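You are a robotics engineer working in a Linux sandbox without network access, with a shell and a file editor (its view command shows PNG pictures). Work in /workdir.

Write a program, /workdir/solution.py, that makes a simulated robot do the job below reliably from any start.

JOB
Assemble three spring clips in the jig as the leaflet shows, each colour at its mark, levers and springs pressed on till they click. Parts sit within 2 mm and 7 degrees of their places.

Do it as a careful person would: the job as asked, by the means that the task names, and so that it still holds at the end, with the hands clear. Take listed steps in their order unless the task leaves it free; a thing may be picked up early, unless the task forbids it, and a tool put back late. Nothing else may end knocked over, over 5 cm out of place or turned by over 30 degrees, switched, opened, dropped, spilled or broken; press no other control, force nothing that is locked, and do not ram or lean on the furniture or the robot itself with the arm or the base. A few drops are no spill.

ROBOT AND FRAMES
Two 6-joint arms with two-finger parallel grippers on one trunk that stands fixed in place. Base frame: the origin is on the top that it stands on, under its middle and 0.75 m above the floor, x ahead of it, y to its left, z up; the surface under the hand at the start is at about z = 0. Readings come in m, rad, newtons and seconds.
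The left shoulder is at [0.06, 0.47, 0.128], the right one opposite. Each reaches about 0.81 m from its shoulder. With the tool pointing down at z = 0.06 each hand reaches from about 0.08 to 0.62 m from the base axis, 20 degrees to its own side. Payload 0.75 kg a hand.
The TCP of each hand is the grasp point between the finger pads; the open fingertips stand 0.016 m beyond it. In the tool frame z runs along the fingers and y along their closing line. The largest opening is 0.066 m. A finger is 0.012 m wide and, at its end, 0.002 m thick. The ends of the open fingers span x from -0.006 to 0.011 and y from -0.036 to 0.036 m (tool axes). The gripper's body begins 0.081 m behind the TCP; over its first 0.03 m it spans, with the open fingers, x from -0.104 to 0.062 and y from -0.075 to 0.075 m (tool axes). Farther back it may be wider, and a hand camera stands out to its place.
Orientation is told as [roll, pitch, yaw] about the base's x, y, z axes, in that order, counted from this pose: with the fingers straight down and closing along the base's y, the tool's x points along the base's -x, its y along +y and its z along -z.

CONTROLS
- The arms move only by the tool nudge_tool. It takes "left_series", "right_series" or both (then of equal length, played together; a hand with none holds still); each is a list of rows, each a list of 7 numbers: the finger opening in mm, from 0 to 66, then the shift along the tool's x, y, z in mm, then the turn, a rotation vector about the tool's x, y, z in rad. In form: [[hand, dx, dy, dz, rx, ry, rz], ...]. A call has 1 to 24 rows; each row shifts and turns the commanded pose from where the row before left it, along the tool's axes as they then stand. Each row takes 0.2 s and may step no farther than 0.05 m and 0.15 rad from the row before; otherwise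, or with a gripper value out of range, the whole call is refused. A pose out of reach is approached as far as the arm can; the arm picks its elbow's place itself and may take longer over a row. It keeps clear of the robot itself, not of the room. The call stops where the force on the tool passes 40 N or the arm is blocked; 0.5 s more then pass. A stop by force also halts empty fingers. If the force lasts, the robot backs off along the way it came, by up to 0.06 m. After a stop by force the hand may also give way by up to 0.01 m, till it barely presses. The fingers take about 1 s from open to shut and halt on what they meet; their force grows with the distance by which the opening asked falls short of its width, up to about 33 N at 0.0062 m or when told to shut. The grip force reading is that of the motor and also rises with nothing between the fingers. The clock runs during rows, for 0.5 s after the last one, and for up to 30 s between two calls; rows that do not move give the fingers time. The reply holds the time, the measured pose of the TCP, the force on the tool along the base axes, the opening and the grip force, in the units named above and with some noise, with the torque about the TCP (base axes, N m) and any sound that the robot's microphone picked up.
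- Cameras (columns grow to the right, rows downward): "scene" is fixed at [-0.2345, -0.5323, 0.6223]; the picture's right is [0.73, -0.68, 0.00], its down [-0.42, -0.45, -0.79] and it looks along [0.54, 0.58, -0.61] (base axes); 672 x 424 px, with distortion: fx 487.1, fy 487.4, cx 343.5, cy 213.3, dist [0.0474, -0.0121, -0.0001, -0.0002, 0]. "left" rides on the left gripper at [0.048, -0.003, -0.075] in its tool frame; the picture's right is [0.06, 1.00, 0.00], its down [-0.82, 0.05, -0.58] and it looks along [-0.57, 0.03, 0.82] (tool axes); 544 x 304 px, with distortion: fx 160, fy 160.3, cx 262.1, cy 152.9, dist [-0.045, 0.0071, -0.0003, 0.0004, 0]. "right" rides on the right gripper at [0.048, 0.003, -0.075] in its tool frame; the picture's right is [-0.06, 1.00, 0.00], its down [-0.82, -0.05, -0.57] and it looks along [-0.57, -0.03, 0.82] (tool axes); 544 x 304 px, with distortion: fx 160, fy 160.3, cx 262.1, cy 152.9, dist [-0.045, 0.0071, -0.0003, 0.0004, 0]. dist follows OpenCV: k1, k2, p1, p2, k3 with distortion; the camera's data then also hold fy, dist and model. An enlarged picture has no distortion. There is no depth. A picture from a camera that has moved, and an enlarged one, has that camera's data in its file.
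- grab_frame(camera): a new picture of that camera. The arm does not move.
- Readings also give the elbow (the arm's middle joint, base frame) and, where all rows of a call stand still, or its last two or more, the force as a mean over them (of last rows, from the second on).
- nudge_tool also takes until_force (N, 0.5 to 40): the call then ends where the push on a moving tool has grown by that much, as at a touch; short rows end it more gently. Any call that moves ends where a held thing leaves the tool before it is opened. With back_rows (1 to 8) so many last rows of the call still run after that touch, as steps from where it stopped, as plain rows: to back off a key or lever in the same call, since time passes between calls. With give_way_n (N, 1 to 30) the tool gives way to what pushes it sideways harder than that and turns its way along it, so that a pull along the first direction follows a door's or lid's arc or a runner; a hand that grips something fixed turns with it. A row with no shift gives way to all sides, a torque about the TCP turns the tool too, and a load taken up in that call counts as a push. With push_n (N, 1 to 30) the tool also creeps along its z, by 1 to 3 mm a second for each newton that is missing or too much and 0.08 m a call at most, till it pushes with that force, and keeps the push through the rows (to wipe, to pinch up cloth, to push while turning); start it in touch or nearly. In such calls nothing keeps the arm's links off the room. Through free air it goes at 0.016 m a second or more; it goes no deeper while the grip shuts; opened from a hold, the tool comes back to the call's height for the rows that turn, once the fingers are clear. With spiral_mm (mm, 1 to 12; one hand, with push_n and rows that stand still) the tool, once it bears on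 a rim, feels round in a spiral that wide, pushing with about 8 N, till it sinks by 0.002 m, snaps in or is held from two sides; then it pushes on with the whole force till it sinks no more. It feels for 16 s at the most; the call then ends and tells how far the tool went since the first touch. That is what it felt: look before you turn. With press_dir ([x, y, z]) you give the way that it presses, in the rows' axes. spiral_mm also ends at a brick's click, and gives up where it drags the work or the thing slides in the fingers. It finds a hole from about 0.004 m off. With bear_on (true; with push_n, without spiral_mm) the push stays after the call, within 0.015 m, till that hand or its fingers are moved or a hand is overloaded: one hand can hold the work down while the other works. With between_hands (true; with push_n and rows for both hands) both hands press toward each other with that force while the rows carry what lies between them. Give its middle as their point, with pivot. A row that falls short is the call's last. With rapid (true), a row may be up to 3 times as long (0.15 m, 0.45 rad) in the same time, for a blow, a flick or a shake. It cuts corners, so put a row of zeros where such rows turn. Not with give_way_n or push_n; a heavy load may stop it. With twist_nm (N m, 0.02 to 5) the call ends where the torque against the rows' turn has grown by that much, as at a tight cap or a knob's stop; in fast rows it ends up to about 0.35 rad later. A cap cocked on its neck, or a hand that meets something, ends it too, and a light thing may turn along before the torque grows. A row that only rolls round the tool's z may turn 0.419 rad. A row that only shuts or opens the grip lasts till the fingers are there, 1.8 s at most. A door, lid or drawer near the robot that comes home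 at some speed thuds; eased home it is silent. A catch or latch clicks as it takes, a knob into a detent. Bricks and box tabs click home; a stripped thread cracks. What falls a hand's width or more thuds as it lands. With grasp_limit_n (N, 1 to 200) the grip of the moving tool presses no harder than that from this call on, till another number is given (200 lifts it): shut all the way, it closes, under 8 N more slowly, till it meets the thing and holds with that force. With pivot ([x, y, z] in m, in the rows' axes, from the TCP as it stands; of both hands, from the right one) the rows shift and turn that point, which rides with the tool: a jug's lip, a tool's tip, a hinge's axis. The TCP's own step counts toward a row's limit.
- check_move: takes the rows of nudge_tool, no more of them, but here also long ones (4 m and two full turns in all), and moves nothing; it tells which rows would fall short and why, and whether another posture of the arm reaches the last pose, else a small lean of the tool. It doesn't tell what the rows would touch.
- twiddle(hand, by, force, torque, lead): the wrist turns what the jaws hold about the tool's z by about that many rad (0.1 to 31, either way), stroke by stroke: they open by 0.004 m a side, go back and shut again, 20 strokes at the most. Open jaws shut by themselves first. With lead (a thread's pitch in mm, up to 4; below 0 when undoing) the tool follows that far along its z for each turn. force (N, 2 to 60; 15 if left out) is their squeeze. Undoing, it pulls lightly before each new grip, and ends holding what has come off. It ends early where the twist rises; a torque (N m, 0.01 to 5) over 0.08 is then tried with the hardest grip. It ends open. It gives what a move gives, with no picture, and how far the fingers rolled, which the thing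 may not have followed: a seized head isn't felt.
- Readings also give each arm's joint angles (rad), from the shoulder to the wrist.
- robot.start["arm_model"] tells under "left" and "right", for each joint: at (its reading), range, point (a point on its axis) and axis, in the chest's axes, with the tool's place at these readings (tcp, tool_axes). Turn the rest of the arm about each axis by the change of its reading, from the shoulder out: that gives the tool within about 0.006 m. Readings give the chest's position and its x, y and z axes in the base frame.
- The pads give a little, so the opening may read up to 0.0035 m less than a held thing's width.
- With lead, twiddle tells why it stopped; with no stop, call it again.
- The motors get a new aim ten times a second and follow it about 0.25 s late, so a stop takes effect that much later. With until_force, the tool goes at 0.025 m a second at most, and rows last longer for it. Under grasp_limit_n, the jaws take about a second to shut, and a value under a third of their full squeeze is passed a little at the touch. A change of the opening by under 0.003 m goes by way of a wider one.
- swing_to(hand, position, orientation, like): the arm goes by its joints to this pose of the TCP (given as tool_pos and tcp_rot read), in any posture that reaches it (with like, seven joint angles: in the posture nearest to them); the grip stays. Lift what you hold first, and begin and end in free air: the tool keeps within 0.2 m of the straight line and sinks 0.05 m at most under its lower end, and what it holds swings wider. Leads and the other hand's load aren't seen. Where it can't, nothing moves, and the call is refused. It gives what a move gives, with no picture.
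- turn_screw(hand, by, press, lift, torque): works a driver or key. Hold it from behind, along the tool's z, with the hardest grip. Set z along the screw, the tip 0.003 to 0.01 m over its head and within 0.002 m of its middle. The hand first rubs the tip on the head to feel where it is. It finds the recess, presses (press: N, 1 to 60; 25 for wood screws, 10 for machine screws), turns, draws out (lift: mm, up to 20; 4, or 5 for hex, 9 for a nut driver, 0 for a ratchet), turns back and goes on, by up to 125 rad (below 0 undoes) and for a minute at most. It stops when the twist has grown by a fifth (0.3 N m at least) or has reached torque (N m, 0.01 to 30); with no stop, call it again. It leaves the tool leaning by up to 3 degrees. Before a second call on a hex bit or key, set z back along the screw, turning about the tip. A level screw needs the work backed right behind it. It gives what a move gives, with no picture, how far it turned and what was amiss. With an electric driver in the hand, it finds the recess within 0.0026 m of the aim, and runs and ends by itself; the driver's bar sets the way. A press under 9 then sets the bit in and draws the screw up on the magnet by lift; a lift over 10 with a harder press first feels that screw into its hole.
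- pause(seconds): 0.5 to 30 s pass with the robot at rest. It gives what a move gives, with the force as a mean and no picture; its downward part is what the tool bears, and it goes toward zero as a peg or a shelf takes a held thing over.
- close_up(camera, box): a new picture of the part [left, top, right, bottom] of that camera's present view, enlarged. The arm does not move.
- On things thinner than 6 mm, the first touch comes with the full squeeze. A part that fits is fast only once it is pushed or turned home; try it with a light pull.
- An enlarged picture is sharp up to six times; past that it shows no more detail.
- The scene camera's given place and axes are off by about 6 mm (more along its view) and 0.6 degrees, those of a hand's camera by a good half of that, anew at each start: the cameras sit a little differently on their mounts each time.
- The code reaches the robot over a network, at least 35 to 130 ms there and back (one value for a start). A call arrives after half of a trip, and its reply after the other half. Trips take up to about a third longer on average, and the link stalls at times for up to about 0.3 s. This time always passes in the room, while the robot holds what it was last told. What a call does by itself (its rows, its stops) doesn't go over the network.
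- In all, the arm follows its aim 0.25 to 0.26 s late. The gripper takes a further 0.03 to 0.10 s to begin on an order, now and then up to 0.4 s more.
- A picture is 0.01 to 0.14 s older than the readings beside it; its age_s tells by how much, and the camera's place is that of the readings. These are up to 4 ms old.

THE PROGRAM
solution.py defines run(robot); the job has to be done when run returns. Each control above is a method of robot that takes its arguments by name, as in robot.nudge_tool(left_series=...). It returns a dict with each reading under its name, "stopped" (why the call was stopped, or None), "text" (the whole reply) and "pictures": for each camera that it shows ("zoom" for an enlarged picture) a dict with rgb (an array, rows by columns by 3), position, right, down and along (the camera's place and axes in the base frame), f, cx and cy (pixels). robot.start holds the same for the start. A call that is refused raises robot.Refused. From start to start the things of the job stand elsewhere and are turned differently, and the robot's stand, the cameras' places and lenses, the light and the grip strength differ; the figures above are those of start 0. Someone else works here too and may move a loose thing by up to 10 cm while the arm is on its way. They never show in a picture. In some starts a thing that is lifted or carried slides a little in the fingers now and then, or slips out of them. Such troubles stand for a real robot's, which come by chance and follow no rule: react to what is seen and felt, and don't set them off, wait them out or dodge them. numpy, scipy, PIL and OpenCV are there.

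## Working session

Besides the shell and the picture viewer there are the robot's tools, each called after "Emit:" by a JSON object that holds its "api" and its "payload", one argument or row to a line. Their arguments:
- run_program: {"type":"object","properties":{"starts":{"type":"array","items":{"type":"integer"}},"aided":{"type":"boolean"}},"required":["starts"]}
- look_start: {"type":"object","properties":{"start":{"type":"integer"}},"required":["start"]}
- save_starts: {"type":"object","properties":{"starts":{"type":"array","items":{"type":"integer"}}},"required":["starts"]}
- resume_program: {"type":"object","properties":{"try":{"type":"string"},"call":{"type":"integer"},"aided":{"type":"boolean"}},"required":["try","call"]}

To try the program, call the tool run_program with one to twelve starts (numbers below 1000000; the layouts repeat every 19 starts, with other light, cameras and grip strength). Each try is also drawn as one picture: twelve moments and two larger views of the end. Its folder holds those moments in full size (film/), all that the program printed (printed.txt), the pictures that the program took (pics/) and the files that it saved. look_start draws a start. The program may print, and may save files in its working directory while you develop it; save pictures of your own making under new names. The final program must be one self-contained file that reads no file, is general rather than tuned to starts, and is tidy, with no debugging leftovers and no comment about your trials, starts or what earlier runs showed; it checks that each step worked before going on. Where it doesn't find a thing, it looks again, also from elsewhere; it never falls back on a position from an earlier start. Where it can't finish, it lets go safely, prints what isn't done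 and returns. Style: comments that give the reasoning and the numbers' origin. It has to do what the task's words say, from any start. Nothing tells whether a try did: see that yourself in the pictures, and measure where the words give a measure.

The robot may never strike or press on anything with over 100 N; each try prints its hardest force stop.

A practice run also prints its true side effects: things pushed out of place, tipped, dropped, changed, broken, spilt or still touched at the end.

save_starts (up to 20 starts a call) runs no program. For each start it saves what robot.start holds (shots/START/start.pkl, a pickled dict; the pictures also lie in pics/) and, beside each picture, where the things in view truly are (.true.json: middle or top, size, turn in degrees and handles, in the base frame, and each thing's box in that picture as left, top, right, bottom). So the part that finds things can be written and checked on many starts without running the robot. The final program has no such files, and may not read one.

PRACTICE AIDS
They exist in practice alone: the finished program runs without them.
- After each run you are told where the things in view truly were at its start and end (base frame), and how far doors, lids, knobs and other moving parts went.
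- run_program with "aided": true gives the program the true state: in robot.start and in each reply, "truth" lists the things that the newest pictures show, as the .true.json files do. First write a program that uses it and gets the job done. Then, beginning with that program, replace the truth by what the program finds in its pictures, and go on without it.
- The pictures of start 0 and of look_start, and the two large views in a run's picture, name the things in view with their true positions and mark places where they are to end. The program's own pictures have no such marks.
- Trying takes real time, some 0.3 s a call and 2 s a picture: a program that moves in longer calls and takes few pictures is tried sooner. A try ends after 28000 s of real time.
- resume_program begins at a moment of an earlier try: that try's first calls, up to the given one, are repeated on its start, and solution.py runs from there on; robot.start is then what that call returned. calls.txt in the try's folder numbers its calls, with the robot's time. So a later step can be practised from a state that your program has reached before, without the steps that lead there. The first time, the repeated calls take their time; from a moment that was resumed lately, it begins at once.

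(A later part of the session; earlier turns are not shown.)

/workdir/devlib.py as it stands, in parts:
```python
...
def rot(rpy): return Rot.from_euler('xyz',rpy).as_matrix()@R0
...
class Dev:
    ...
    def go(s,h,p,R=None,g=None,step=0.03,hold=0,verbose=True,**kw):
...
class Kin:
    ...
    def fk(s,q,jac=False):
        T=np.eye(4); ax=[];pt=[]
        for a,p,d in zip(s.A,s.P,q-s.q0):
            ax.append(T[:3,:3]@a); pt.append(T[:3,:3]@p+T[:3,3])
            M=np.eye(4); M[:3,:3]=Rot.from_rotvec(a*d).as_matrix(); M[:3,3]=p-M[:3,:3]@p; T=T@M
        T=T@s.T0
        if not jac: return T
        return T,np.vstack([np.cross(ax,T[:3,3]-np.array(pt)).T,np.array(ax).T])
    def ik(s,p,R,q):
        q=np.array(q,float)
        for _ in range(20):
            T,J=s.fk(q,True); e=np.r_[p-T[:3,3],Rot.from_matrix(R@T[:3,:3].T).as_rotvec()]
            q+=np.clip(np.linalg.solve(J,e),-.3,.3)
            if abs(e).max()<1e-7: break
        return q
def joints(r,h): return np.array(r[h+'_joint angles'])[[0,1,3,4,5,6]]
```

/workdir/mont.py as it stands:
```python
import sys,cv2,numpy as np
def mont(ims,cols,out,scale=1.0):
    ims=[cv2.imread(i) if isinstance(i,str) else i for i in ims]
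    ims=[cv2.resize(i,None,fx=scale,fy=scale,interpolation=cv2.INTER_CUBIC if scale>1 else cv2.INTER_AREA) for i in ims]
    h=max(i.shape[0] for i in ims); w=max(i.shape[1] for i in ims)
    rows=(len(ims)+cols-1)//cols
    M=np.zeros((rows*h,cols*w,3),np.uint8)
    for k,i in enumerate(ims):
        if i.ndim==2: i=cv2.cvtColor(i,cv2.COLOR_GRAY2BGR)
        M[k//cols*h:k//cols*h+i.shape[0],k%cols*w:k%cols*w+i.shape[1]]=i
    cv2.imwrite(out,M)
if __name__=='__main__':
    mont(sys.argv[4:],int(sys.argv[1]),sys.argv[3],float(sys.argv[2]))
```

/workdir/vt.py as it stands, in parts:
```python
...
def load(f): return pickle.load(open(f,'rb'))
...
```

View /workdir/v/a.png

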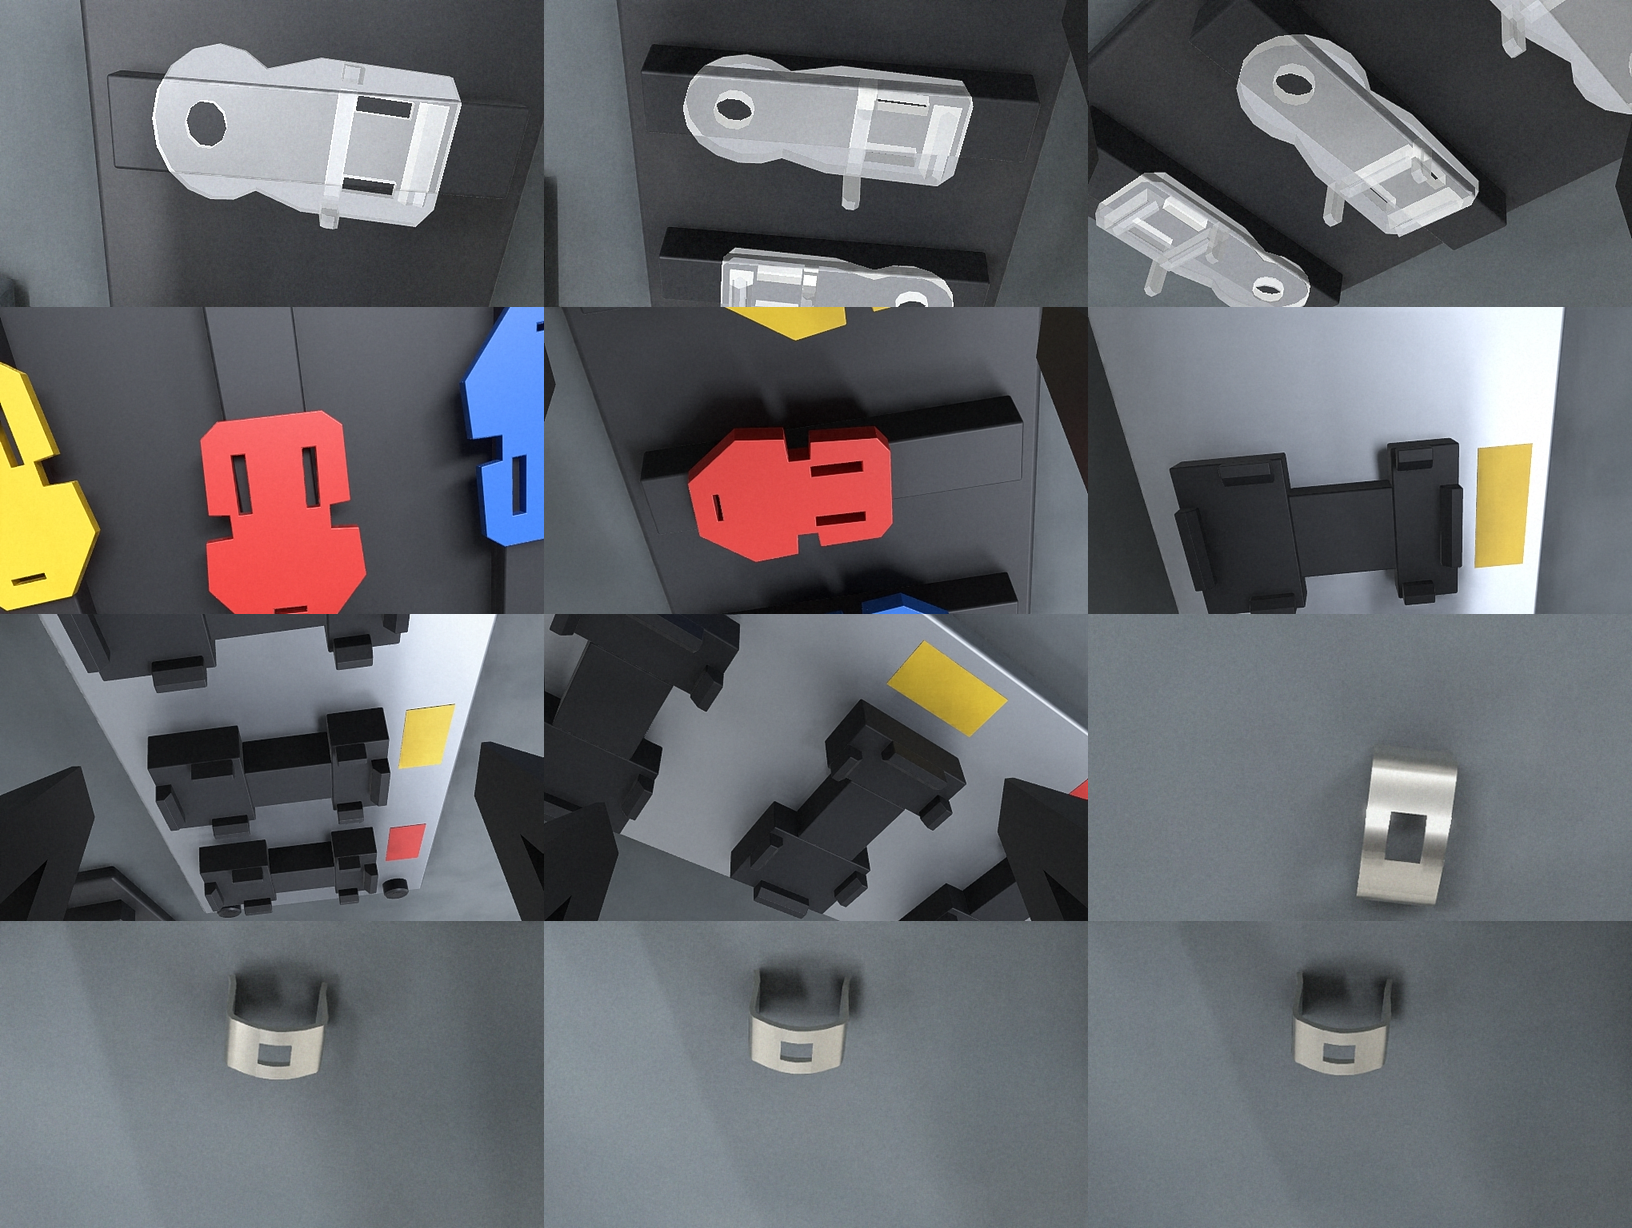

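```bash
cd /workdir && R=runs/003_start18 && python3 mont.py 2 1.3 v/a.png $R/leafz0.png $R/leafz1.png $R/sz0.png $R/sz1.png
```

```text
(no output)
```

View /workdir/v/a.png

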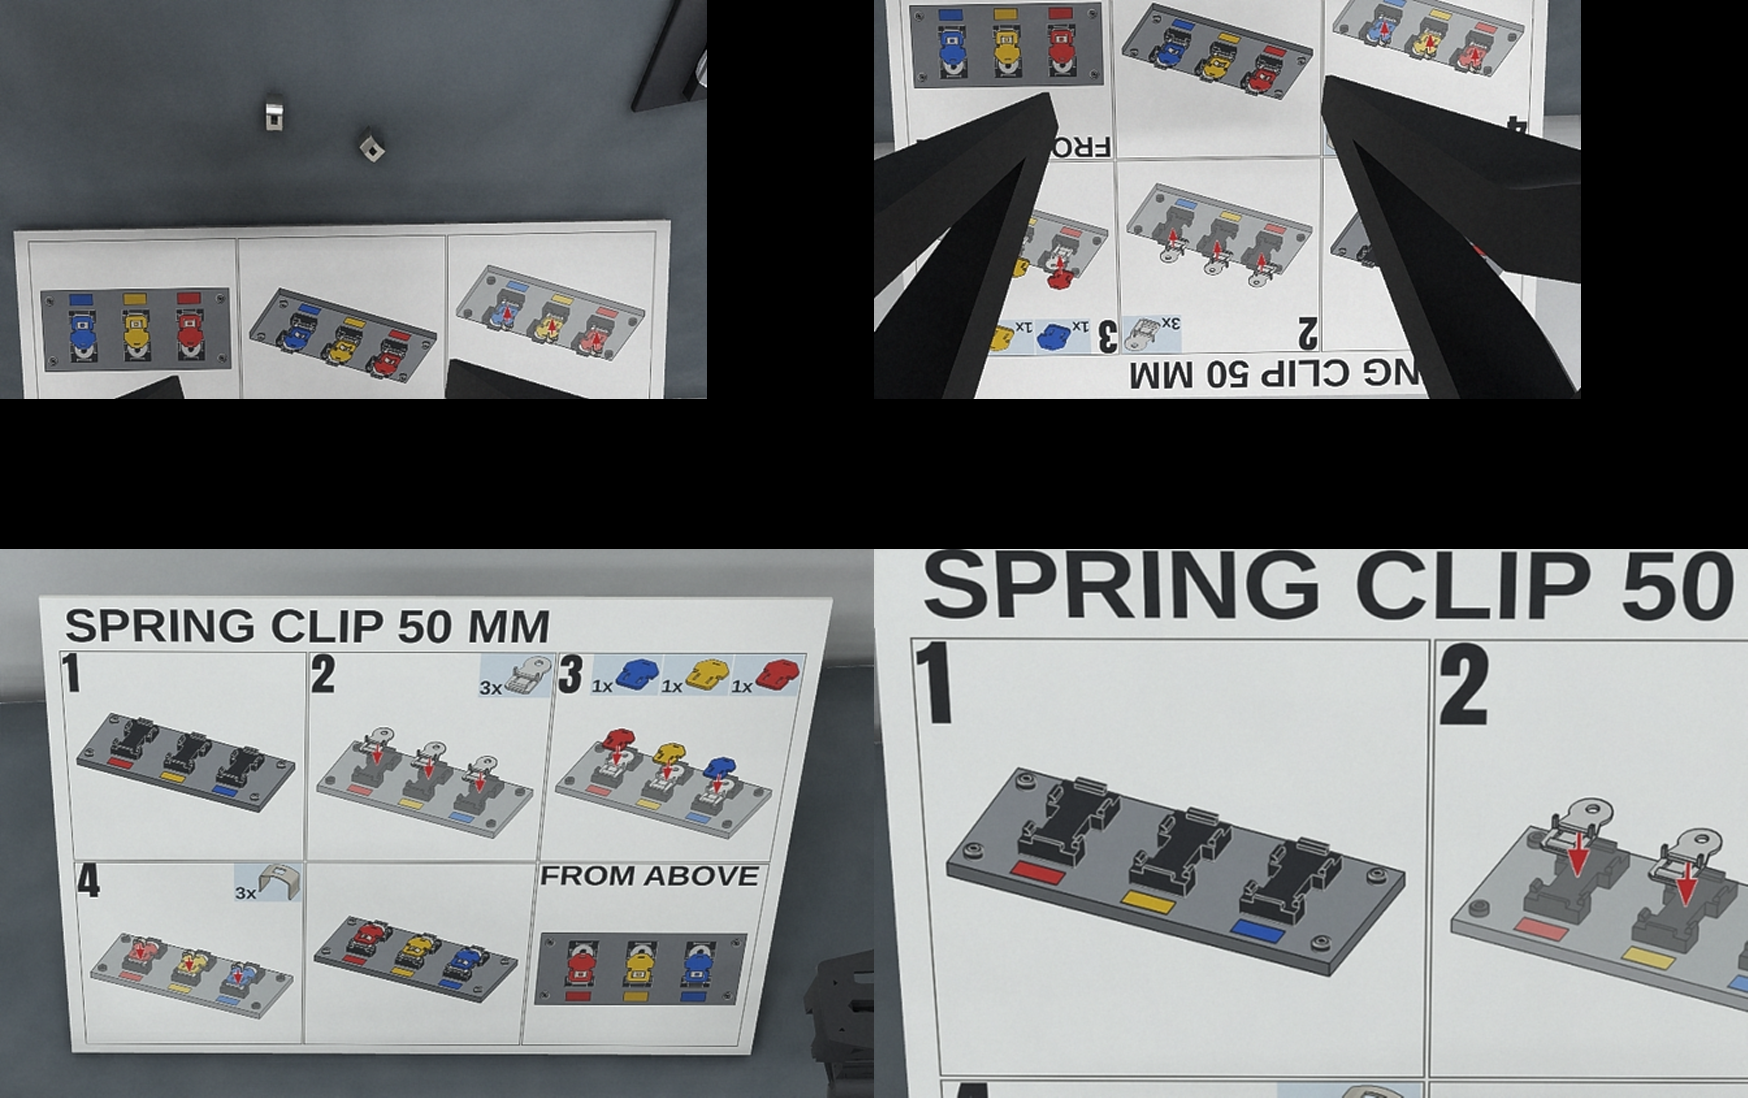

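```bash
cd /workdir && for d in runs/009_start*; do echo $d $(stat -c '%y' $d/start.pkl $d/sleft0.pkl $d/fright.pkl $d/film.png | cut -c12-21); done; cat runs/009_start0/calls.txt; for d in runs/00[5-8]*; do echo $d $(ls -l --time-style=full-iso $d | awk '{print $7}' | sort | sed -n '2p;$p'); tail -1 $d/calls.txt | cut -c1-100; ls $d/pics | wc -l; done; nproc
```

```text
runs/009_start0 16:03:35.7 16:03:38.8 16:03:46.1 00:00:00.0
runs/009_start1 16:04:02.9 16:04:06.0 16:04:12.8 00:00:00.0
runs/009_start2 16:04:02.9 16:04:05.8 16:04:12.8 00:00:00.0
runs/009_start3 16:04:00.8 16:04:03.8 16:04:10.5 00:00:00.0
runs/009_start4 16:03:35.8 16:03:38.8 16:03:47.1 00:00:00.0
runs/009_start5 16:04:02.8 16:04:05.7 16:04:12.4 00:00:00.0
runs/009_start6 16:03:34.1 16:03:37.4 16:03:45.2 00:00:00.0
runs/009_start7 16:03:35.2 16:03:38.6 16:03:46.0 00:00:00.0
runs/009_start8 16:04:26.2 16:04:29.4 16:04:36.2 00:00:00.0
runs/009_start9 16:04:28.3 16:04:31.9 16:04:38.8 00:00:00.0
1 2.4 s nudge_tool
2 2.4 s close_up
3 2.5 s close_up
4 4.9 s nudge_tool
5 5.0 s close_up
6 5.0 s close_up
7 5.1 s close_up
8 5.1 s close_up
runs/005_start18 00:00:00.000000000 15:36:45.057559639
70 61.2 s close_up
94
runs/006_start18 00:00:00.000000000 15:45:50.861582660
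125 127.6 s pause
84
runs/007_start18 00:00:00.000000000 15:53:24.433601791
130 319.9 s nudge_tool
6
runs/008_start18 00:00:00.000000000 15:59:10.137616372
31 114.2 s pause
20
2
```

```bash
mkdir -p /workdir/src && cd /workdir && python3 - <<'E'
import pickle,numpy as np
st=pickle.load(open('shots/18/start.pkl','rb'))
for k,v in st.items():
    if k=='pictures':
        for c,p in v.items(): print(c,{a:(b if a!='rgb' else b.shape) for a,b in p.items()})
    elif k!='text': print(k,v)
p=pickle.load(open('runs/009_start0/fleft.pkl','rb'))
print({a:(b if a!='rgb' else b.shape) for a,b in p.items() if a!='read'})
print(p['read']['text'])
E
cat shots/18/pics/000_scene.true.json | head -c 2500
```

```text
stopped None
t 0.0
left_tool_pos [0.353, 0.224, 0.2177]
left_tcp_rot [0.005, 0.005, 0.0]
left_wrist_force [1.1, 0.5, 0.8]
left_moment [0.0, -0.01, -0.01]
left_finger_gap 0.0659
left_finger_force 0.1
left_joint angles [0.698, 0.084, 0.0, 1.503, 0.0, 1.564, 0.696]
left_elbow [0.125, 0.4159, 0.4222]
right_tool_pos [0.2895, -0.0147, 0.2157]
right_tcp_rot [-0.012, 0.007, 0.002]
right_wrist_force [-0.6, -0.7, 0.3]
right_moment [0.04, 0.01, -0.04]
right_finger_gap 0.0659
right_finger_force 0.1
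right_joint angles [1.103, 0.621, 0.0, 0.686, 0.0, 1.85, 1.101]
right_elbow [0.16, -0.271, 0.3369]
chest position [-0.0001, -0.0001, 0.1279]
chest axes [[1.0, 0.0, 0.0], [0.0, 1.0, 0.0], [0.0, 0.0, 1.0]]
scene {'position': array([-0.1272,  0.0432,  1.3576]), 'right': array([-0.0326, -0.9995,  0.    ]), 'down': array([-0.9672,  0.0316, -0.2521]), 'along': array([ 0.252 , -0.0082, -0.9677]), 'f': 564.4, 'cx': 343.5, 'cy': 213.3, 'fy': 564.7, 'dist': array([ 0.0474, -0.0121, -0.0001, -0.0002,  0.    ]), 'model': 'radial', 'age_s': 0.085, 'rgb': (424, 672, 3)}
right {'position': array([ 0.2411, -0.0113,  0.291 ]), 'right': array([ 0.059 ,  0.9981, -0.014 ]), 'down': array([ 0.8208, -0.0406,  0.5698]), 'along': array([ 0.5683, -0.0451, -0.8216]), 'f': 160.0, 'cx': 262.1, 'cy': 152.9, 'fy': 160.3, 'dist': array([-0.045 ,  0.0071, -0.0003,  0.0004,  0.    ]), 'model': 'radial', 'age_s': 0.075, 'rgb': (304, 544, 3)}
left {'position': array([0.3068, 0.2205, 0.2921]), 'right': array([-0.0582,  0.9983,  0.0059]), 'down': array([0.8203, 0.0444, 0.5703]), 'along': array([ 0.569 ,  0.0381, -0.8214]), 'f': 160.0, 'cx': 262.1, 'cy': 152.9, 'fy': 160.3, 'dist': array([-0.045 ,  0.0071, -0.0003,  0.0004,  0.    ]), 'model': 'radial', 'age_s': 0.096, 'rgb': (304, 544, 3)}
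arm_model {'left': {'at': [0.69848, 0.08308, 0.0, 1.5029, -0.00035, 1.56451, 0.69726], 'range': [[-3.05433, 3.05433], [-1.81514, 1.22173], [0.0, 0.0], [0.03491, 3.10669], [-3.05433, 3.05433], [-1.8326, 2.19911], [-3.05433, 3.05433]], 'point': [[0.06, 0.47, -0.048], [0.06, 0.47, 0.0], [0.06, 0.47, 0.0], [0.1245, 0.4158, 0.2941], [0.2777, 0.2872, 0.291], [0.3542, 0.2229, 0.2895], [0.3535, 0.2235, 0.1848]], 'axis': [[0.0, 0.0, -1.0], [0.6431, 0.7658, 0.0], [0.0, 0.0, 0.0], [0.6431, 0.7658, 0.0], [-0.7657, 0.643, 0.0152], [0.6431, 0.7658, 0.0003], [0.0065, -0.0059, 1.0]], 'slides': [False, False, False, False, False, False, False], 'tcp': [0.353, 0.2241, 0.0898], 'tool_axes': [[-1.0, 0.0006, 0.0058], [0.0006, 1.0, 0.0059], [-0.0058, 0.0059, -1.0]]}, 'right': {'at': [1.10392, 0.62134, 0.0, 0.68591, 0.0007, 1.84953, 1.10165], 'range': [[-3.05433, 3.05433], [-1.81514, 1.22173], [0.0, 0.0], [0.03491, 3.10669], [-3.05433, 3.05433], [-1.8326, 2.19911], [-3.05433, 3.05433]], 'point': [[0.06, -0.47, -0.048], [0.06, -0.47, 0.0], [0.06, -0.47, 0.0], [0.1604, -0.2708, 0.2093], [0.2473, -0.0984, 0.2614], [0.2908, -0.0122, 0.2875], [0.29, -0.0136, 0.1828]], 'axis': [[0.0, 0.0, 1.0], [-0.8929, 0.4502, 0.0], [0.0, 0.0, 0.0], [-0.8929, 0.4502, 0.0], [0.4346, 0.8621, 0.2606], [-0.893, 0.45, 0.0007], [-0.0074, -0.0131, -0.9999]], 'slides': [False, False, False, False, False, False, False], 'tcp': [0.2894, -0.0148, 0.0878], 'tool_axes': [[-1.0, -0.0016, 0.0066], [-0.0017, 0.9999, -0.0131], [-0.0066, -0.0131, -0.9999]]}}
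{'position': array([0.1345, 0.1849, 0.3203]), 'right': array([-0.0581,  0.9982,  0.0137]), 'down': array([0.8162, 0.0397, 0.5763]), 'along': array([ 0.5748,  0.0447, -0.8171]), 'f': 633.4, 'cx': 272.5, 'cy': 157.0, 'age_s': 0.038, 'rgb': (307, 544, 3)}
t: 4.9
left_tool_pos: [0.1813, 0.1889, 0.2462]
left_tcp_rot: [0.014, -0.002, -0.002]
left_wrist_force: [3.0, -6.2, 3.5]
left_moment: [0.12, 0.1, -0.01]
left_finger_gap: 0.04
left_finger_force: 0.0
left_joint angles: [1.168, -0.166, 0.0, 1.696, -0.005, 1.625, 1.164]
left_elbow: [0.064, 0.4618, 0.434]
right_tool_pos: [0.1804, -0.1904, 0.2481]
right_tcp_rot: [-0.004, -0.002, 0.003]
right_wrist_force: [3.1, 7.3, 4.4]
right_moment: [-0.1, 0.08, 0.02]
right_finger_gap: 0.04
right_finger_force: 0.1
right_joint angles: [1.166, -0.178, 0.0, 1.703, -0.003, 1.62, 1.162]
right_elbow: [0.0618, -0.4649, 0.4339]
left joints allow a turn about the tool's z of: [4.189, -1.745]
right joints allow a turn about the tool's z of: [1.745, -4.189]
chest position: [0.0, -0.0001, 0.1279]
chest axes: [[1.0, 0.0, 0.0], [0.0, 1.0, 0.0], [0.0, 0.0, 1.0]]
{"time_s": 0.0, "things": [{"name": "large clip base", "centre": [0.321, 0.198, 0.021], "size": [0.05, 0.022, 0.011], "yaw": 10.0, "tilt": 0, "foot_top_z": [0.015, 0.026], "box": [271, 171, 283, 191]}, {"name": "large clip base", "centre": [0.327, 0.15, 0.021], "size": [0.05, 0.022, 0.011], "yaw": -175.0, "tilt": 0, "foot_top_z": [0.015, 0.026], "box": [290, 168, 301, 187]}, {"name": "large clip base", "centre": [0.339, 0.103, 0.021], "size": [0.05, 0.022, 0.011], "yaw": 6.0, "tilt": 0, "foot_top_z": [0.015, 0.026], "box": [309, 163, 320, 183]}, {"name": "red clip lever", "centre": [0.187, -0.271, 0.017], "size": [0.036, 0.029, 0.004], "yaw": -14.0, "tilt": 0, "foot_top_z": [0.015, 0.019], "box": [464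, 217, 476, 232]}, {"name": "large clip spring", "centre": [0.185, 0.315, 0.006], "size": [0.008, 0.013, 0.011], "yaw": 73.0, "tilt": 0, "foot_top_z": [0.0, 0.011]}, {"name": "yellow clip lever", "centre": [0.165, -0.316, 0.017], "size": [0.036, 0.029, 0.004], "yaw": -8.0, "tilt": 0, "foot_top_z": [0.015, 0.019], "box": [482, 225, 495, 240]}, {"name": "large clip spring", "centre": [0.386, -0.049, 0.006], "size": [0.008, 0.013, 0.011], "yaw": 135.0, "tilt": 0, "foot_top_z": [0.0, 0.011]}, {"name": "blue clip lever", "centre": [0.187, -0.222, 0.017], "size": [0.036, 0.029, 0.004], "yaw": 171.0, "tilt": 0, "foot_top_z": [0.015, 0.019], "box": [442, 217, 455, 233]}, {"name": "large clip spring", "centre": [0.367, -0.099, 0.006], "size": [0.008, 0.013, 0.011], "yaw": -98.0, "tilt": 0, "foot_top_z": [0.0, 0.011]}, {"name": "ribbed parts board", "centre": [0.329, 0.15, 0.008], "size": [0.148, 0.082, 0.015], "yaw": -82.0, "tilt": 0, "foot_top_z": [0.0, 0.015], "box": [265, 159, 327, 199]}, {"name": "leaflet", "centre": [0.53, -0.071, 0.133], "size": [0.42, 0.193, 0.265], "yaw": -93.0, "tilt": 0, "foot_top_z": [0.0, 0.265], "box": [289, 25, 480, 136]}, {"name": "thick black washer", "centre": [0.41, 0.463, 0.016], "size": [0.026, 0.026, 0.005], "yaw": -90.0, "tilt": 0, "foot_top_z": [0.013, 0.018]}, {"name": "brass thumb nut", "centre": [0.245, 0.45, 0.009], "size": [0.03, 0.03, 0.017], "yaw": 90.0, "tilt": 0, "foot_top_z": [0.0, 0.017], "box": [168, 208, 182, 222]}, {"name": "ribbed parts board", "centre": [0.179, -0.27, 0.008], "size": [0.148, 0.082, 0.015], "yaw": -101.0, "tilt": 0, "foot_top_z": [0.0, 0.015], "box": [436, 208, 499, 249]}, {"name": "brass thumb nut", "centre": [0.18, 0.45, 0.009], "size": [0.03, 0.03, 0.017], "yaw": 90.0, "tilt": 0, "foot_top_z": [
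```

```bash
cd /workdir && cat > exp.py <<'E'
def run(robot):
    d=Dev(robot); st=robot.start
    rng=np.random.default_rng(int(abs(st['left_tool_pos'][1])*1e4)+int(st['pictures']['left']['age_s']*1e3))
    K={h:Kin(st,h) for h in('left','right')}
    home={'left':[.25,.11,.09],'right':[.25,-.11,.09]}
    for h in K: r=d.go(h,home[h],rot([0,0,0]),g=20,hold=2)
    def act(r,h): return K[h].ik(np.array(r[h+'_tool_pos']),rot(r[h+'_tcp_rot']),joints(r,h))
    q0={h:act(r,h) for h in K}; log=[]
    band=np.array([4,18,7,6,6,6])*1e-3
    for it in range(150):
        ser={}; rec={}
        for h in K:
            q=act(r,h); mag=rng.uniform(0,1,6)
            e=np.where(rng.uniform(size=6)<.5,mag*band*1.2,band*.8+mag*.012)
            sg=np.where(rng.uniform(size=6)<.5+(q0[h]-q)/.06,1,-1); e=e*sg
            T=K[h].fk(q+e); p0,Ra=d.cur[h]
            ser[h+'_series']=[[20,*map(float,Ra.T@(T[:3,3]-p0)*1000),*map(float,Rot.from_matrix(Ra.T@T[:3,:3]).as_rotvec())]]+[[20,0,0,0,0,0,0]]*4
            d.cur[h]=(T[:3,3],T[:3,:3]); rec[h]=(q,e)
        t0=r['t']; r=robot.nudge_tool(**ser)
        log.append({h:(*rec[h],act(r,h),r['t']-t0) for h in K})
        if r['stopped']: print(it,r['stopped'])
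    pickle.dump(log,open('id.pkl','wb'))
E
cat devlib.py exp.py > solution.py
```

```text
(no output)
```

Emit:
{"api": "run_program", "payload": {
  "starts": [0,1,2,3]
}}

```text
start 0: the program ran to its end; ended at 241 s after 152 calls; force stops 0; side effects: none; picture: runs/010_start0/film.png
truly, at the start (base frame, m): large clip base middle [0.254, 0.279, 0.021], turned -29.0 degrees; large clip base middle [0.228, 0.238, 0.021], turned 146.0 degrees; large clip base middle [0.208, 0.193, 0.021], turned -33.0 degrees; red clip lever middle [0.144, -0.248, 0.017], turned -9.0 degrees; large clip spring middle [0.357, 0.114, 0.006], turned -57.0 degrees; yellow clip lever middle [0.126, -0.295, 0.017], turned -3.0 degrees; large clip spring middle [0.386, -0.213, 0.006], turned -97.0 degrees; blue clip lever middle [0.139, -0.199, 0.017], turned 176.0 degrees; large clip spring middle [0.208, -0.186, 0.006], turned -153.0 degrees; leaflet middle [0.537, -0.09, 0.133], turned -89.0 degrees; ribbed parts board middle [0.23, 0.237, 0.008], turned -121.0 degrees; thick black washer middle [0.41, 0.463, 0.016], turned -90.0 degrees; ribbed parts board middle [0.136, -0.247, 0.008], turned -96.0 degrees; brass thumb nut middle [0.245, 0.45, 0.009], turned 90.0 degrees; brass thumb nut middle [0.18, 0.45, 0.009], turned 90.0 degrees; copper sprue bush middle [0.41, 0.515, 0.019], turned -90.0 degrees
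truly, at the end (base frame, m): large clip base middle [0.254, 0.279, 0.021], turned -29.0 degrees; large clip base middle [0.228, 0.238, 0.021], turned 146.0 degrees; large clip base middle [0.208, 0.193, 0.021], turned -33.0 degrees; red clip lever middle [0.144, -0.248, 0.017], turned -9.0 degrees; large clip spring middle [0.357, 0.114, 0.006], turned -57.0 degrees; yellow clip lever middle [0.126, -0.295, 0.017], turned -3.0 degrees; large clip spring middle [0.386, -0.213, 0.006], turned -97.0 degrees; blue clip lever middle [0.139, -0.199, 0.017], turned 176.0 degrees; large clip spring middle [0.208, -0.186, 0.006], turned -153.0 degrees; ribbed parts board middle [0.23, 0.237, 0.008], turned -121.0 degrees; ribbed parts board middle [0.136, -0.247, 0.008], turned -96.0 degrees; leaflet middle [0.537, -0.09, 0.133], turned -89.0 degrees; brass thumb nut middle [0.245, 0.45, 0.009], turned 90.0 degrees; brass thumb nut middle [0.18, 0.45, 0.009], turned 90.0 degrees; thick black washer middle [0.41, 0.463, 0.016], turned -90.0 degrees; brass core insert middle [0.25, 0.525, 0.008], turned -80.0 degrees
left [0.25 0.11 0.09] -> [0.2505, 0.1096, 0.0969] [-0.009, -0.009, -0.003] [1.7, -0.3, 3.4] None 2.4
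right [ 0.25 -0.11  0.09] -> [0.2509, -0.1098, 0.0856] [-0.014, 0.005, -0.001] [4.9, 7.7, -0.3] None 4.5

start 1: the program ran to its end; ended at 249 s after 152 calls; force stops 0; side effects: none; picture: runs/010_start1/film.png
truly, at the start (base frame, m): large clip base middle [0.201, 0.248, 0.021], turned 16.0 degrees; large clip base middle [0.212, 0.202, 0.021], turned -169.0 degrees; large clip base middle [0.23, 0.156, 0.021], turned 12.0 degrees; red clip lever middle [0.272, -0.264, 0.017], turned 32.0 degrees; large clip spring middle [0.355, 0.044, 0.006], turned 27.0 degrees; yellow clip lever middle [0.288, -0.311, 0.017], turned 38.0 degrees; large clip spring middle [0.401, -0.092, 0.006], turned -46.0 degrees; blue clip lever middle [0.236, -0.231, 0.017], turned -143.0 degrees; large clip spring middle [0.385, -0.288, 0.006], turned 24.0 degrees; ribbed parts board middle [0.214, 0.202, 0.008], turned -76.0 degrees; ribbed parts board middle [0.265, -0.269, 0.008], turned -55.0 degrees; leaflet middle [0.593, 0.027, 0.133], turned -90.0 degrees; brass thumb nut middle [0.295, 0.4, 0.009], turned 90.0 degrees; brass thumb nut middle [0.23, 0.4, 0.009], turned 90.0 degrees; thick black washer middle [0.46, 0.413, 0.016], turned -90.0 degrees; brass core insert middle [0.3, 0.475, 0.008], turned -80.0 degrees
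truly, at the end (base frame, m): large clip base middle [0.201, 0.248, 0.021], turned 16.0 degrees; large clip base middle [0.212, 0.202, 0.021], turned -169.0 degrees; large clip base middle [0.23, 0.156, 0.021], turned 12.0 degrees; red clip lever middle [0.272, -0.264, 0.017], turned 32.0 degrees; large clip spring middle [0.355, 0.044, 0.006], turned 27.0 degrees; yellow clip lever middle [0.288, -0.311, 0.017], turned 38.0 degrees; large clip spring middle [0.401, -0.092, 0.006], turned -46.0 degrees; blue clip lever middle [0.236, -0.231, 0.017], turned -143.0 degrees; large clip spring middle [0.385, -0.288, 0.006], turned 24.0 degrees; ribbed parts board middle [0.214, 0.202, 0.008], turned -76.0 degrees; ribbed parts board middle [0.265, -0.269, 0.008], turned -55.0 degrees; brass thumb nut middle [0.23, 0.4, 0.009], turned 90.0 degrees; brass thumb nut middle [0.295, 0.4, 0.009], turned 90.0 degrees; leaflet middle [0.593, 0.027, 0.133], turned -90.0 degrees; black core insert middle [0.23, 0.475, 0.008], turned -87.0 degrees; thick black washer middle [0.46, 0.413, 0.016], turned -90.0 degrees
left [0.25 0.11 0.09] -> [0.252, 0.1103, 0.0869] [0.005, 0.0, 0.0] [3.3, -3.3, 0.6] None 2.2
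right [ 0.25 -0.11  0.09] -> [0.25, -0.11, 0.0824] [-0.018, 0.009, -0.004] [3.1, 5.8, -0.6] None 4.4

start 2: the program ran to its end; ended at 241 s after 152 calls; force stops 0; side effects: none; picture: runs/010_start2/film.png
truly, at the start (base frame, m): large clip base middle [0.235, 0.231, 0.021], turned -30.0 degrees; large clip base middle [0.209, 0.191, 0.021], turned 145.0 degrees; large clip base middle [0.187, 0.147, 0.021], turned -34.0 degrees; red clip lever middle [0.352, -0.301, 0.017], turned 12.0 degrees; large clip spring middle [0.403, 0.189, 0.006], turned -98.0 degrees; yellow clip lever middle [0.352, -0.351, 0.017], turned 18.0 degrees; large clip spring middle [0.437, -0.091, 0.006], turned -18.0 degrees; blue clip lever middle [0.33, -0.257, 0.017], turned -163.0 degrees; leaflet middle [0.58, -0.036, 0.133], turned -90.0 degrees; ribbed parts board middle [0.344, -0.303, 0.008], turned -75.0 degrees; ribbed parts board middle [0.21, 0.19, 0.008], turned -122.0 degrees; brass thumb nut middle [0.295, 0.4, 0.009], turned 90.0 degrees; brass thumb nut middle [0.23, 0.4, 0.009], turned 90.0 degrees; thick black washer middle [0.46, 0.413, 0.016], turned -90.0 degrees; brass core insert middle [0.3, 0.475, 0.008], turned -80.0 degrees; black core insert middle [0.23, 0.475, 0.008], turned -87.0 degrees
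truly, at the end (base frame, m): large clip base middle [0.235, 0.231, 0.021], turned -30.0 degrees; large clip base middle [0.209, 0.191, 0.021], turned 145.0 degrees; large clip base middle [0.187, 0.147, 0.021], turned -34.0 degrees; red clip lever middle [0.352, -0.301, 0.017], turned 12.0 degrees; large clip spring middle [0.403, 0.189, 0.006], turned -98.0 degrees; yellow clip lever middle [0.352, -0.351, 0.017], turned 18.0 degrees; large clip spring middle [0.437, -0.091, 0.006], turned -18.0 degrees; blue clip lever middle [0.33, -0.257, 0.017], turned -163.0 degrees; large clip spring middle [0.533, -0.27, 0.006], turned -94.0 degrees; ribbed parts board middle [0.21, 0.19, 0.008], turned -122.0 degrees; ribbed parts board middle [0.344, -0.303, 0.008], turned -75.0 degrees; brass thumb nut middle [0.23, 0.4, 0.009], turned 90.0 degrees; brass thumb nut middle [0.295, 0.4, 0.009], turned 90.0 degrees; leaflet middle [0.58, -0.036, 0.133], turned -90.0 degrees; black core insert middle [0.23, 0.475, 0.008], turned -87.0 degrees; thick black washer middle [0.46, 0.413, 0.016], turned -90.0 degrees
left [0.25 0.11 0.09] -> [0.25, 0.1093, 0.0965] [-0.014, -0.011, 0.0] [1.1, 0.0, 2.6] None 2.6
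right [ 0.25 -0.11  0.09] -> [0.2507, -0.1084, 0.0845] [-0.019, 0.009, -0.002] [4.6, 7.2, -0.4] None 4.8

start 3: the program ran to its end; ended at 247 s after 152 calls; force stops 0; side effects: none; picture: runs/010_start3/film.png
truly, at the start (base frame, m): large clip base middle [0.323, 0.318, 0.021], turned -6.0 degrees; large clip base middle [0.315, 0.271, 0.021], turned 169.0 degrees; large clip base middle [0.314, 0.222, 0.021], turned -10.0 degrees; red clip lever middle [0.216, -0.231, 0.017], turned 11.0 degrees; large clip spring middle [0.435, 0.25, 0.006], turned 122.0 degrees; yellow clip lever middle [0.215, -0.281, 0.017], turned 17.0 degrees; large clip spring middle [0.409, -0.093, 0.006], turned -81.0 degrees; blue clip lever middle [0.194, -0.187, 0.017], turned -164.0 degrees; large clip spring middle [0.356, -0.024, 0.006], turned -167.0 degrees; thick black washer middle [0.46, 0.463, 0.016], turned -90.0 degrees; copper sprue bush middle [0.46, 0.515, 0.019], turned -90.0 degrees; wooden bush holder middle [0.46, 0.515, 0.009], turned -90.0 degrees; brass thumb nut middle [0.295, 0.45, 0.009], turned 90.0 degrees; thick black washer middle [0.46, 0.567, 0.016], turned -90.0 degrees; steel locating ring middle [0.38, 0.55, 0.005], turned -90.0 degrees; ribbed parts board middle [0.317, 0.27, 0.008], turned -98.0 degrees
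truly, at the end (base frame, m): large clip base middle [0.323, 0.318, 0.021], turned -6.0 degrees; large clip base middle [0.315, 0.271, 0.021], turned 169.0 degrees; large clip base middle [0.314, 0.222, 0.021], turned -10.0 degrees; red clip lever middle [0.216, -0.231, 0.017], turned 11.0 degrees; large clip spring middle [0.435, 0.25, 0.006], turned 122.0 degrees; yellow clip lever middle [0.215, -0.281, 0.017], turned 17.0 degrees; large clip spring middle [0.409, -0.093, 0.006], turned -81.0 degrees; blue clip lever middle [0.194, -0.187, 0.017], turned -164.0 degrees; large clip spring middle [0.356, -0.024, 0.006], turned -167.0 degrees; ribbed parts board middle [0.208, -0.233, 0.008], turned -76.0 degrees; ribbed parts board middle [0.317, 0.27, 0.008], turned -98.0 degrees; brass thumb nut middle [0.295, 0.45, 0.009], turned 90.0 degrees; leaflet middle [0.61, -0.013, 0.133], turned -86.0 degrees; brass thumb nut middle [0.23, 0.45, 0.009], turned 90.0 degrees; thick black washer middle [0.46, 0.463, 0.016], turned -90.0 degrees; brass core insert middle [0.3, 0.525, 0.008], turned -80.0 degrees
left [0.25 0.11 0.09] -> [0.2519, 0.1139, 0.0912] [0.014, -0.004, -0.002] [-4.2, 7.6, 0.1] None 3.6
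right [ 0.25 -0.11  0.09] -> [0.2499, -0.1103, 0.0831] [-0.017, 0.011, 0.0] [4.8, 8.6, -0.9] None 6.0
```

```bash
cd /workdir && python3 -c "import matplotlib; print(matplotlib.__version__)"; cat > an4.py <<'E'
import pickle,numpy as np,cv2
from mont import mont
ims=[]
cols=[(255,0,0),(0,160,0),(0,0,255),(0,0,0)]
for h in('left','right'):
  for j in range(6):
    im=np.full((400,520,3),255,np.uint8); X=lambda e:int(260+e*8*(1 if j==1 else 1.5)); Y=lambda d:int(200-d*11)
    for v in range(-30,31,5):
        cv2.line(im,(X(v),0),(X(v),400),(220,220,220)); cv2.line(im,(0,Y(v)),(520,Y(v)),(220,220,220)); cv2.putText(im,str(v),(X(v)-8,395),0,.35,(0,0,0)); cv2.putText(im,str(v),(0,Y(v)+4),0,.35,(0,0,0))
    for s in range(4):
        log=pickle.load(open(f'runs/010_start{s}/id.pkl','rb'))
        for l in log:
            q,e,q1,dt=l[h]; cv2.circle(im,(X(e[j]*1e3),Y((q1-q)[j]*1e3)),2,cols[s],-1)
    cv2.putText(im,f'{h} j{j}',(30,20),0,.6,(0,0,0)); ims.append(im)
mont(ims,3,'v/a.png')
E
python3 an4.py
```

```text
Traceback (most recent call last):
  File "<string>", line 1, in <module>
    import matplotlib; print(matplotlib.__version__)
    ^^^^^^^^^^^^^^^^^
ModuleNotFoundError: No module named 'matplotlib'
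```

View /workdir/v/a.png

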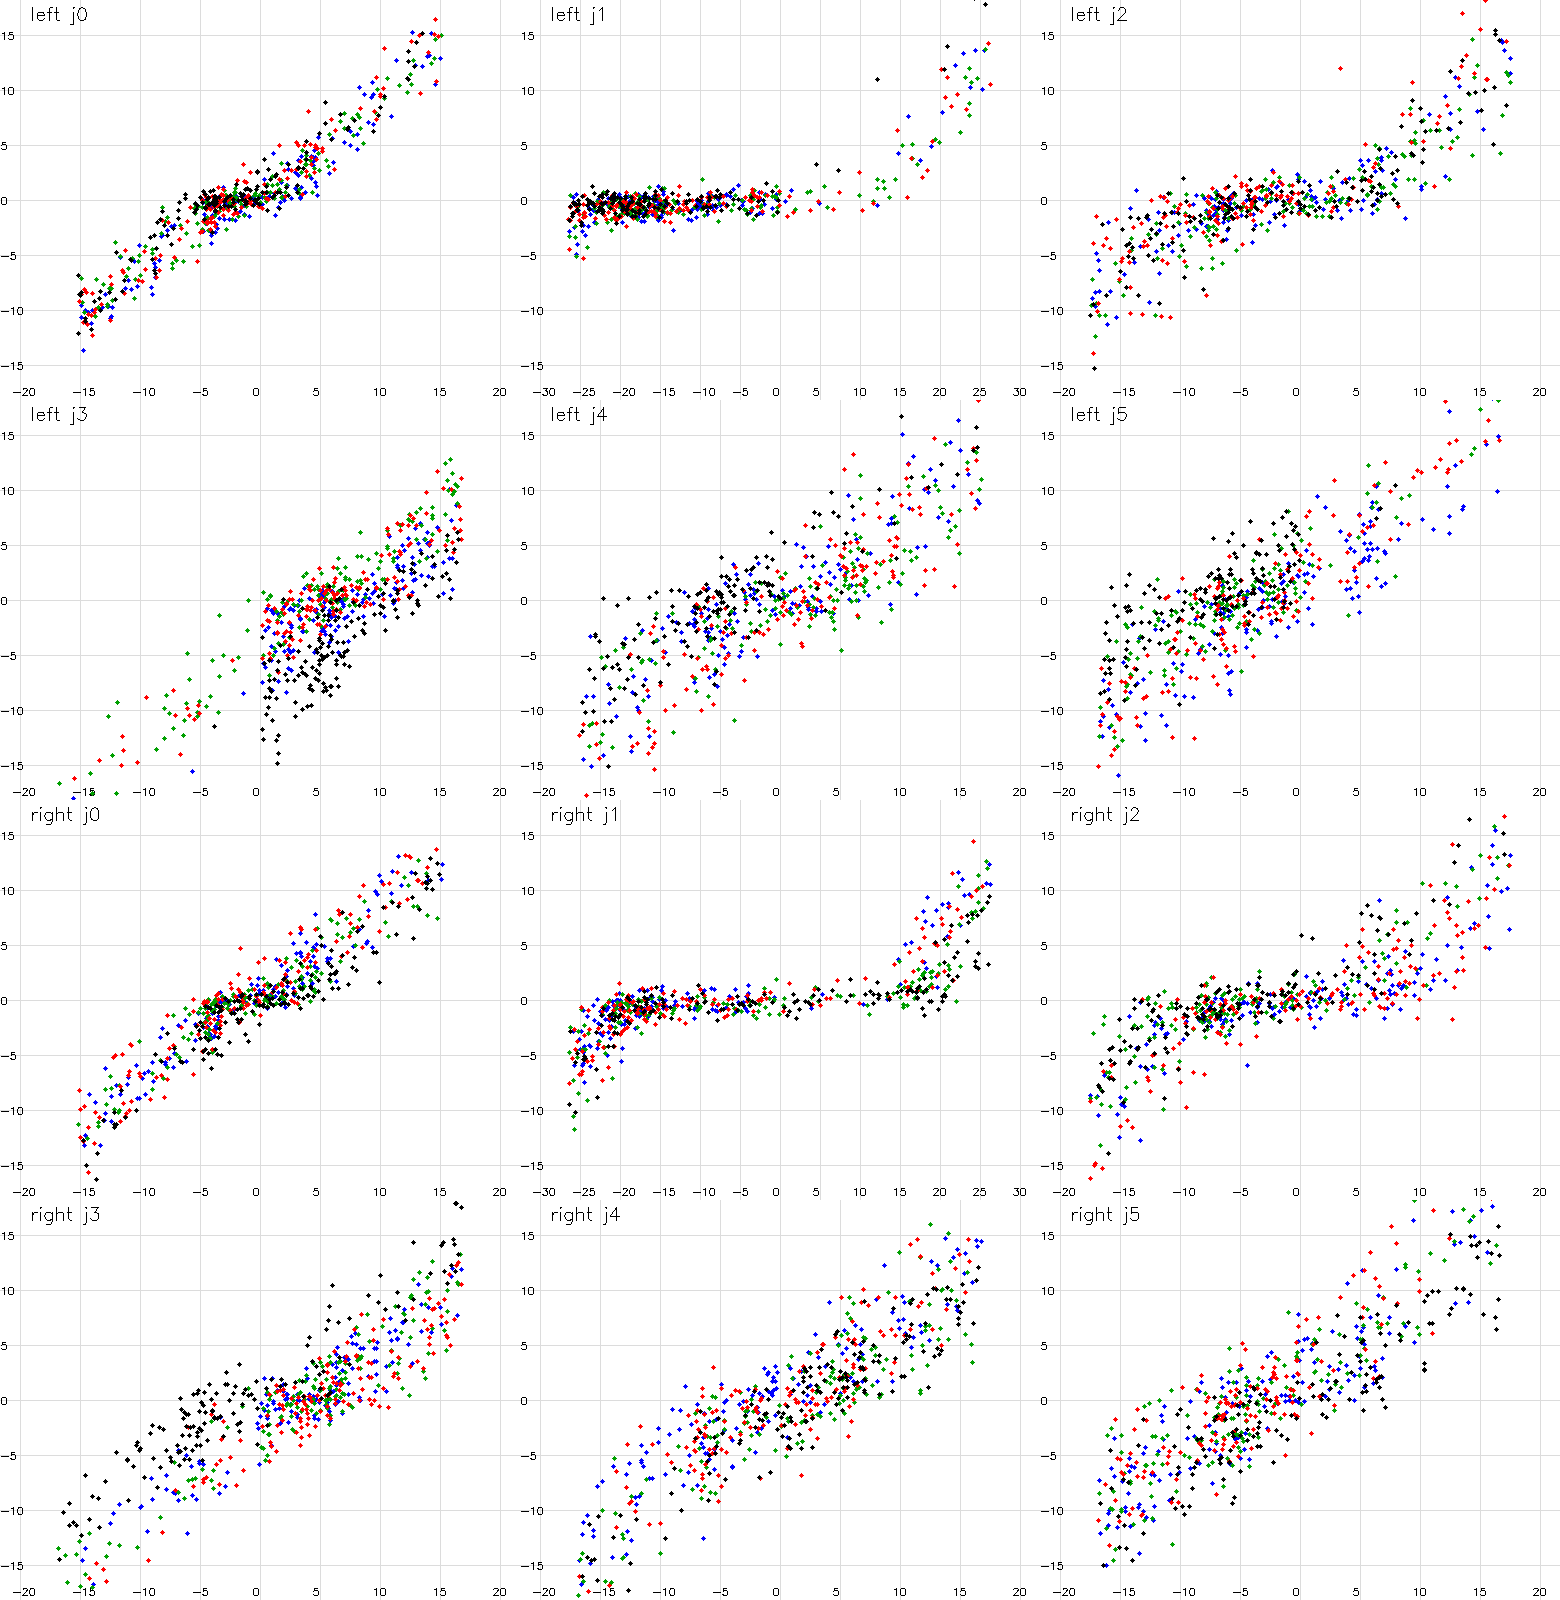

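```bash
cd /workdir && cat > an5.py <<'E'
import pickle,numpy as np,cv2
from mont import mont
ims=[]
for s,h in((0,'left'),(3,'left'),(0,'right'),(3,'right')):
  log=pickle.load(open(f'runs/010_start{s}/id.pkl','rb'))
  for j in (0,2,3,4,5):
    im=np.full((400,380,3),255,np.uint8); X=lambda e:int(20+e*2.4); Y=lambda d:int(200-d*9)
    for v in range(-20,21,5):
        cv2.line(im,(0,Y(v)),(520,Y(v)),(220,220,220)); cv2.putText(im,str(v),(0,Y(v)+4),0,.35,(0,0,0))
    for i,l in enumerate(log):
        q,e,q1,dt=l[h]; d=(q1-q)[j]*1e3; cv2.circle(im,(X(i),Y(e[j]*1e3-d)),2,(0,0,255) if d>2.5 else (255,0,0) if d<-2.5 else (160,160,160),-1)
    cv2.putText(im,f'{s} {h} j{j}',(30,20),0,.6,(0,0,0)); ims.append(im)
mont(ims,5,'v/a.png')
E
python3 an5.py; head -c 1500 runs/010_start0/calls.txt
```

```text
1 2.4 s nudge_tool
2 4.5 s nudge_tool
3 6.1 s nudge_tool
4 7.7 s nudge_tool
5 9.2 s nudge_tool
6 10.8 s nudge_tool
7 12.4 s nudge_tool
8 13.9 s nudge_tool
9 15.5 s nudge_tool
10 17.1 s nudge_tool
11 18.7 s nudge_tool
12 20.3 s nudge_tool
13 21.8 s nudge_tool
14 23.4 s nudge_tool
15 25.0 s nudge_tool
16 26.6 s nudge_tool
17 28.1 s nudge_tool
18 29.7 s nudge_tool
19 31.3 s nudge_tool
20 33.1 s nudge_tool
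21 34.6 s nudge_tool
22 36.2 s nudge_tool
23 37.8 s nudge_tool
24 39.4 s nudge_tool
25 40.9 s nudge_tool
26 42.5 s nudge_tool
27 44.1 s nudge_tool
28 45.6 s nudge_tool
29 47.2 s nudge_tool
30 48.8 s nudge_tool
31 50.4 s nudge_tool
32 51.9 s nudge_tool
33 53.5 s nudge_tool
34 55.1 s nudge_tool
35 56.7 s nudge_tool
36 58.2 s nudge_tool
37 59.8 s nudge_tool
38 61.4 s nudge_tool
39 63.0 s nudge_tool
40 64.5 s nudge_tool
41 66.1 s nudge_tool
42 67.7 s nudge_tool
43 69.2 s nudge_tool
44 70.8 s nudge_tool
45 72.4 s nudge_tool
46 74.0 s nudge_tool
47 75.5 s nudge_tool
48 77.1 s nudge_tool
49 78.7 s nudge_tool
50 80.2 s nudge_tool
51 81.8 s nudge_tool
52 83.4 s nudge_tool
53 85.0 s nudge_tool
54 86.6 s nudge_tool
55 88.2 s nudge_tool
56 89.8 s nudge_tool
57 91.3 s nudge_tool
58 92.9 s nudge_tool
59 94.5 s nudge_tool
60 96.0 s nudge_tool
61 97.6 s nudge_tool
62 99.2 s nudge_tool
63 100.7 s nudge_tool
64 102.3 s nudge_tool
65 103.9 s nudge_tool
66 105.5 s nudge_tool
67 107.0 s nudge_tool
68 108.6 s nudge_tool
69 110.2 s nudge_tool
70 111.7 s nudge_tool
71 113.3 s nudge_tool
72 114.9 s nud
```

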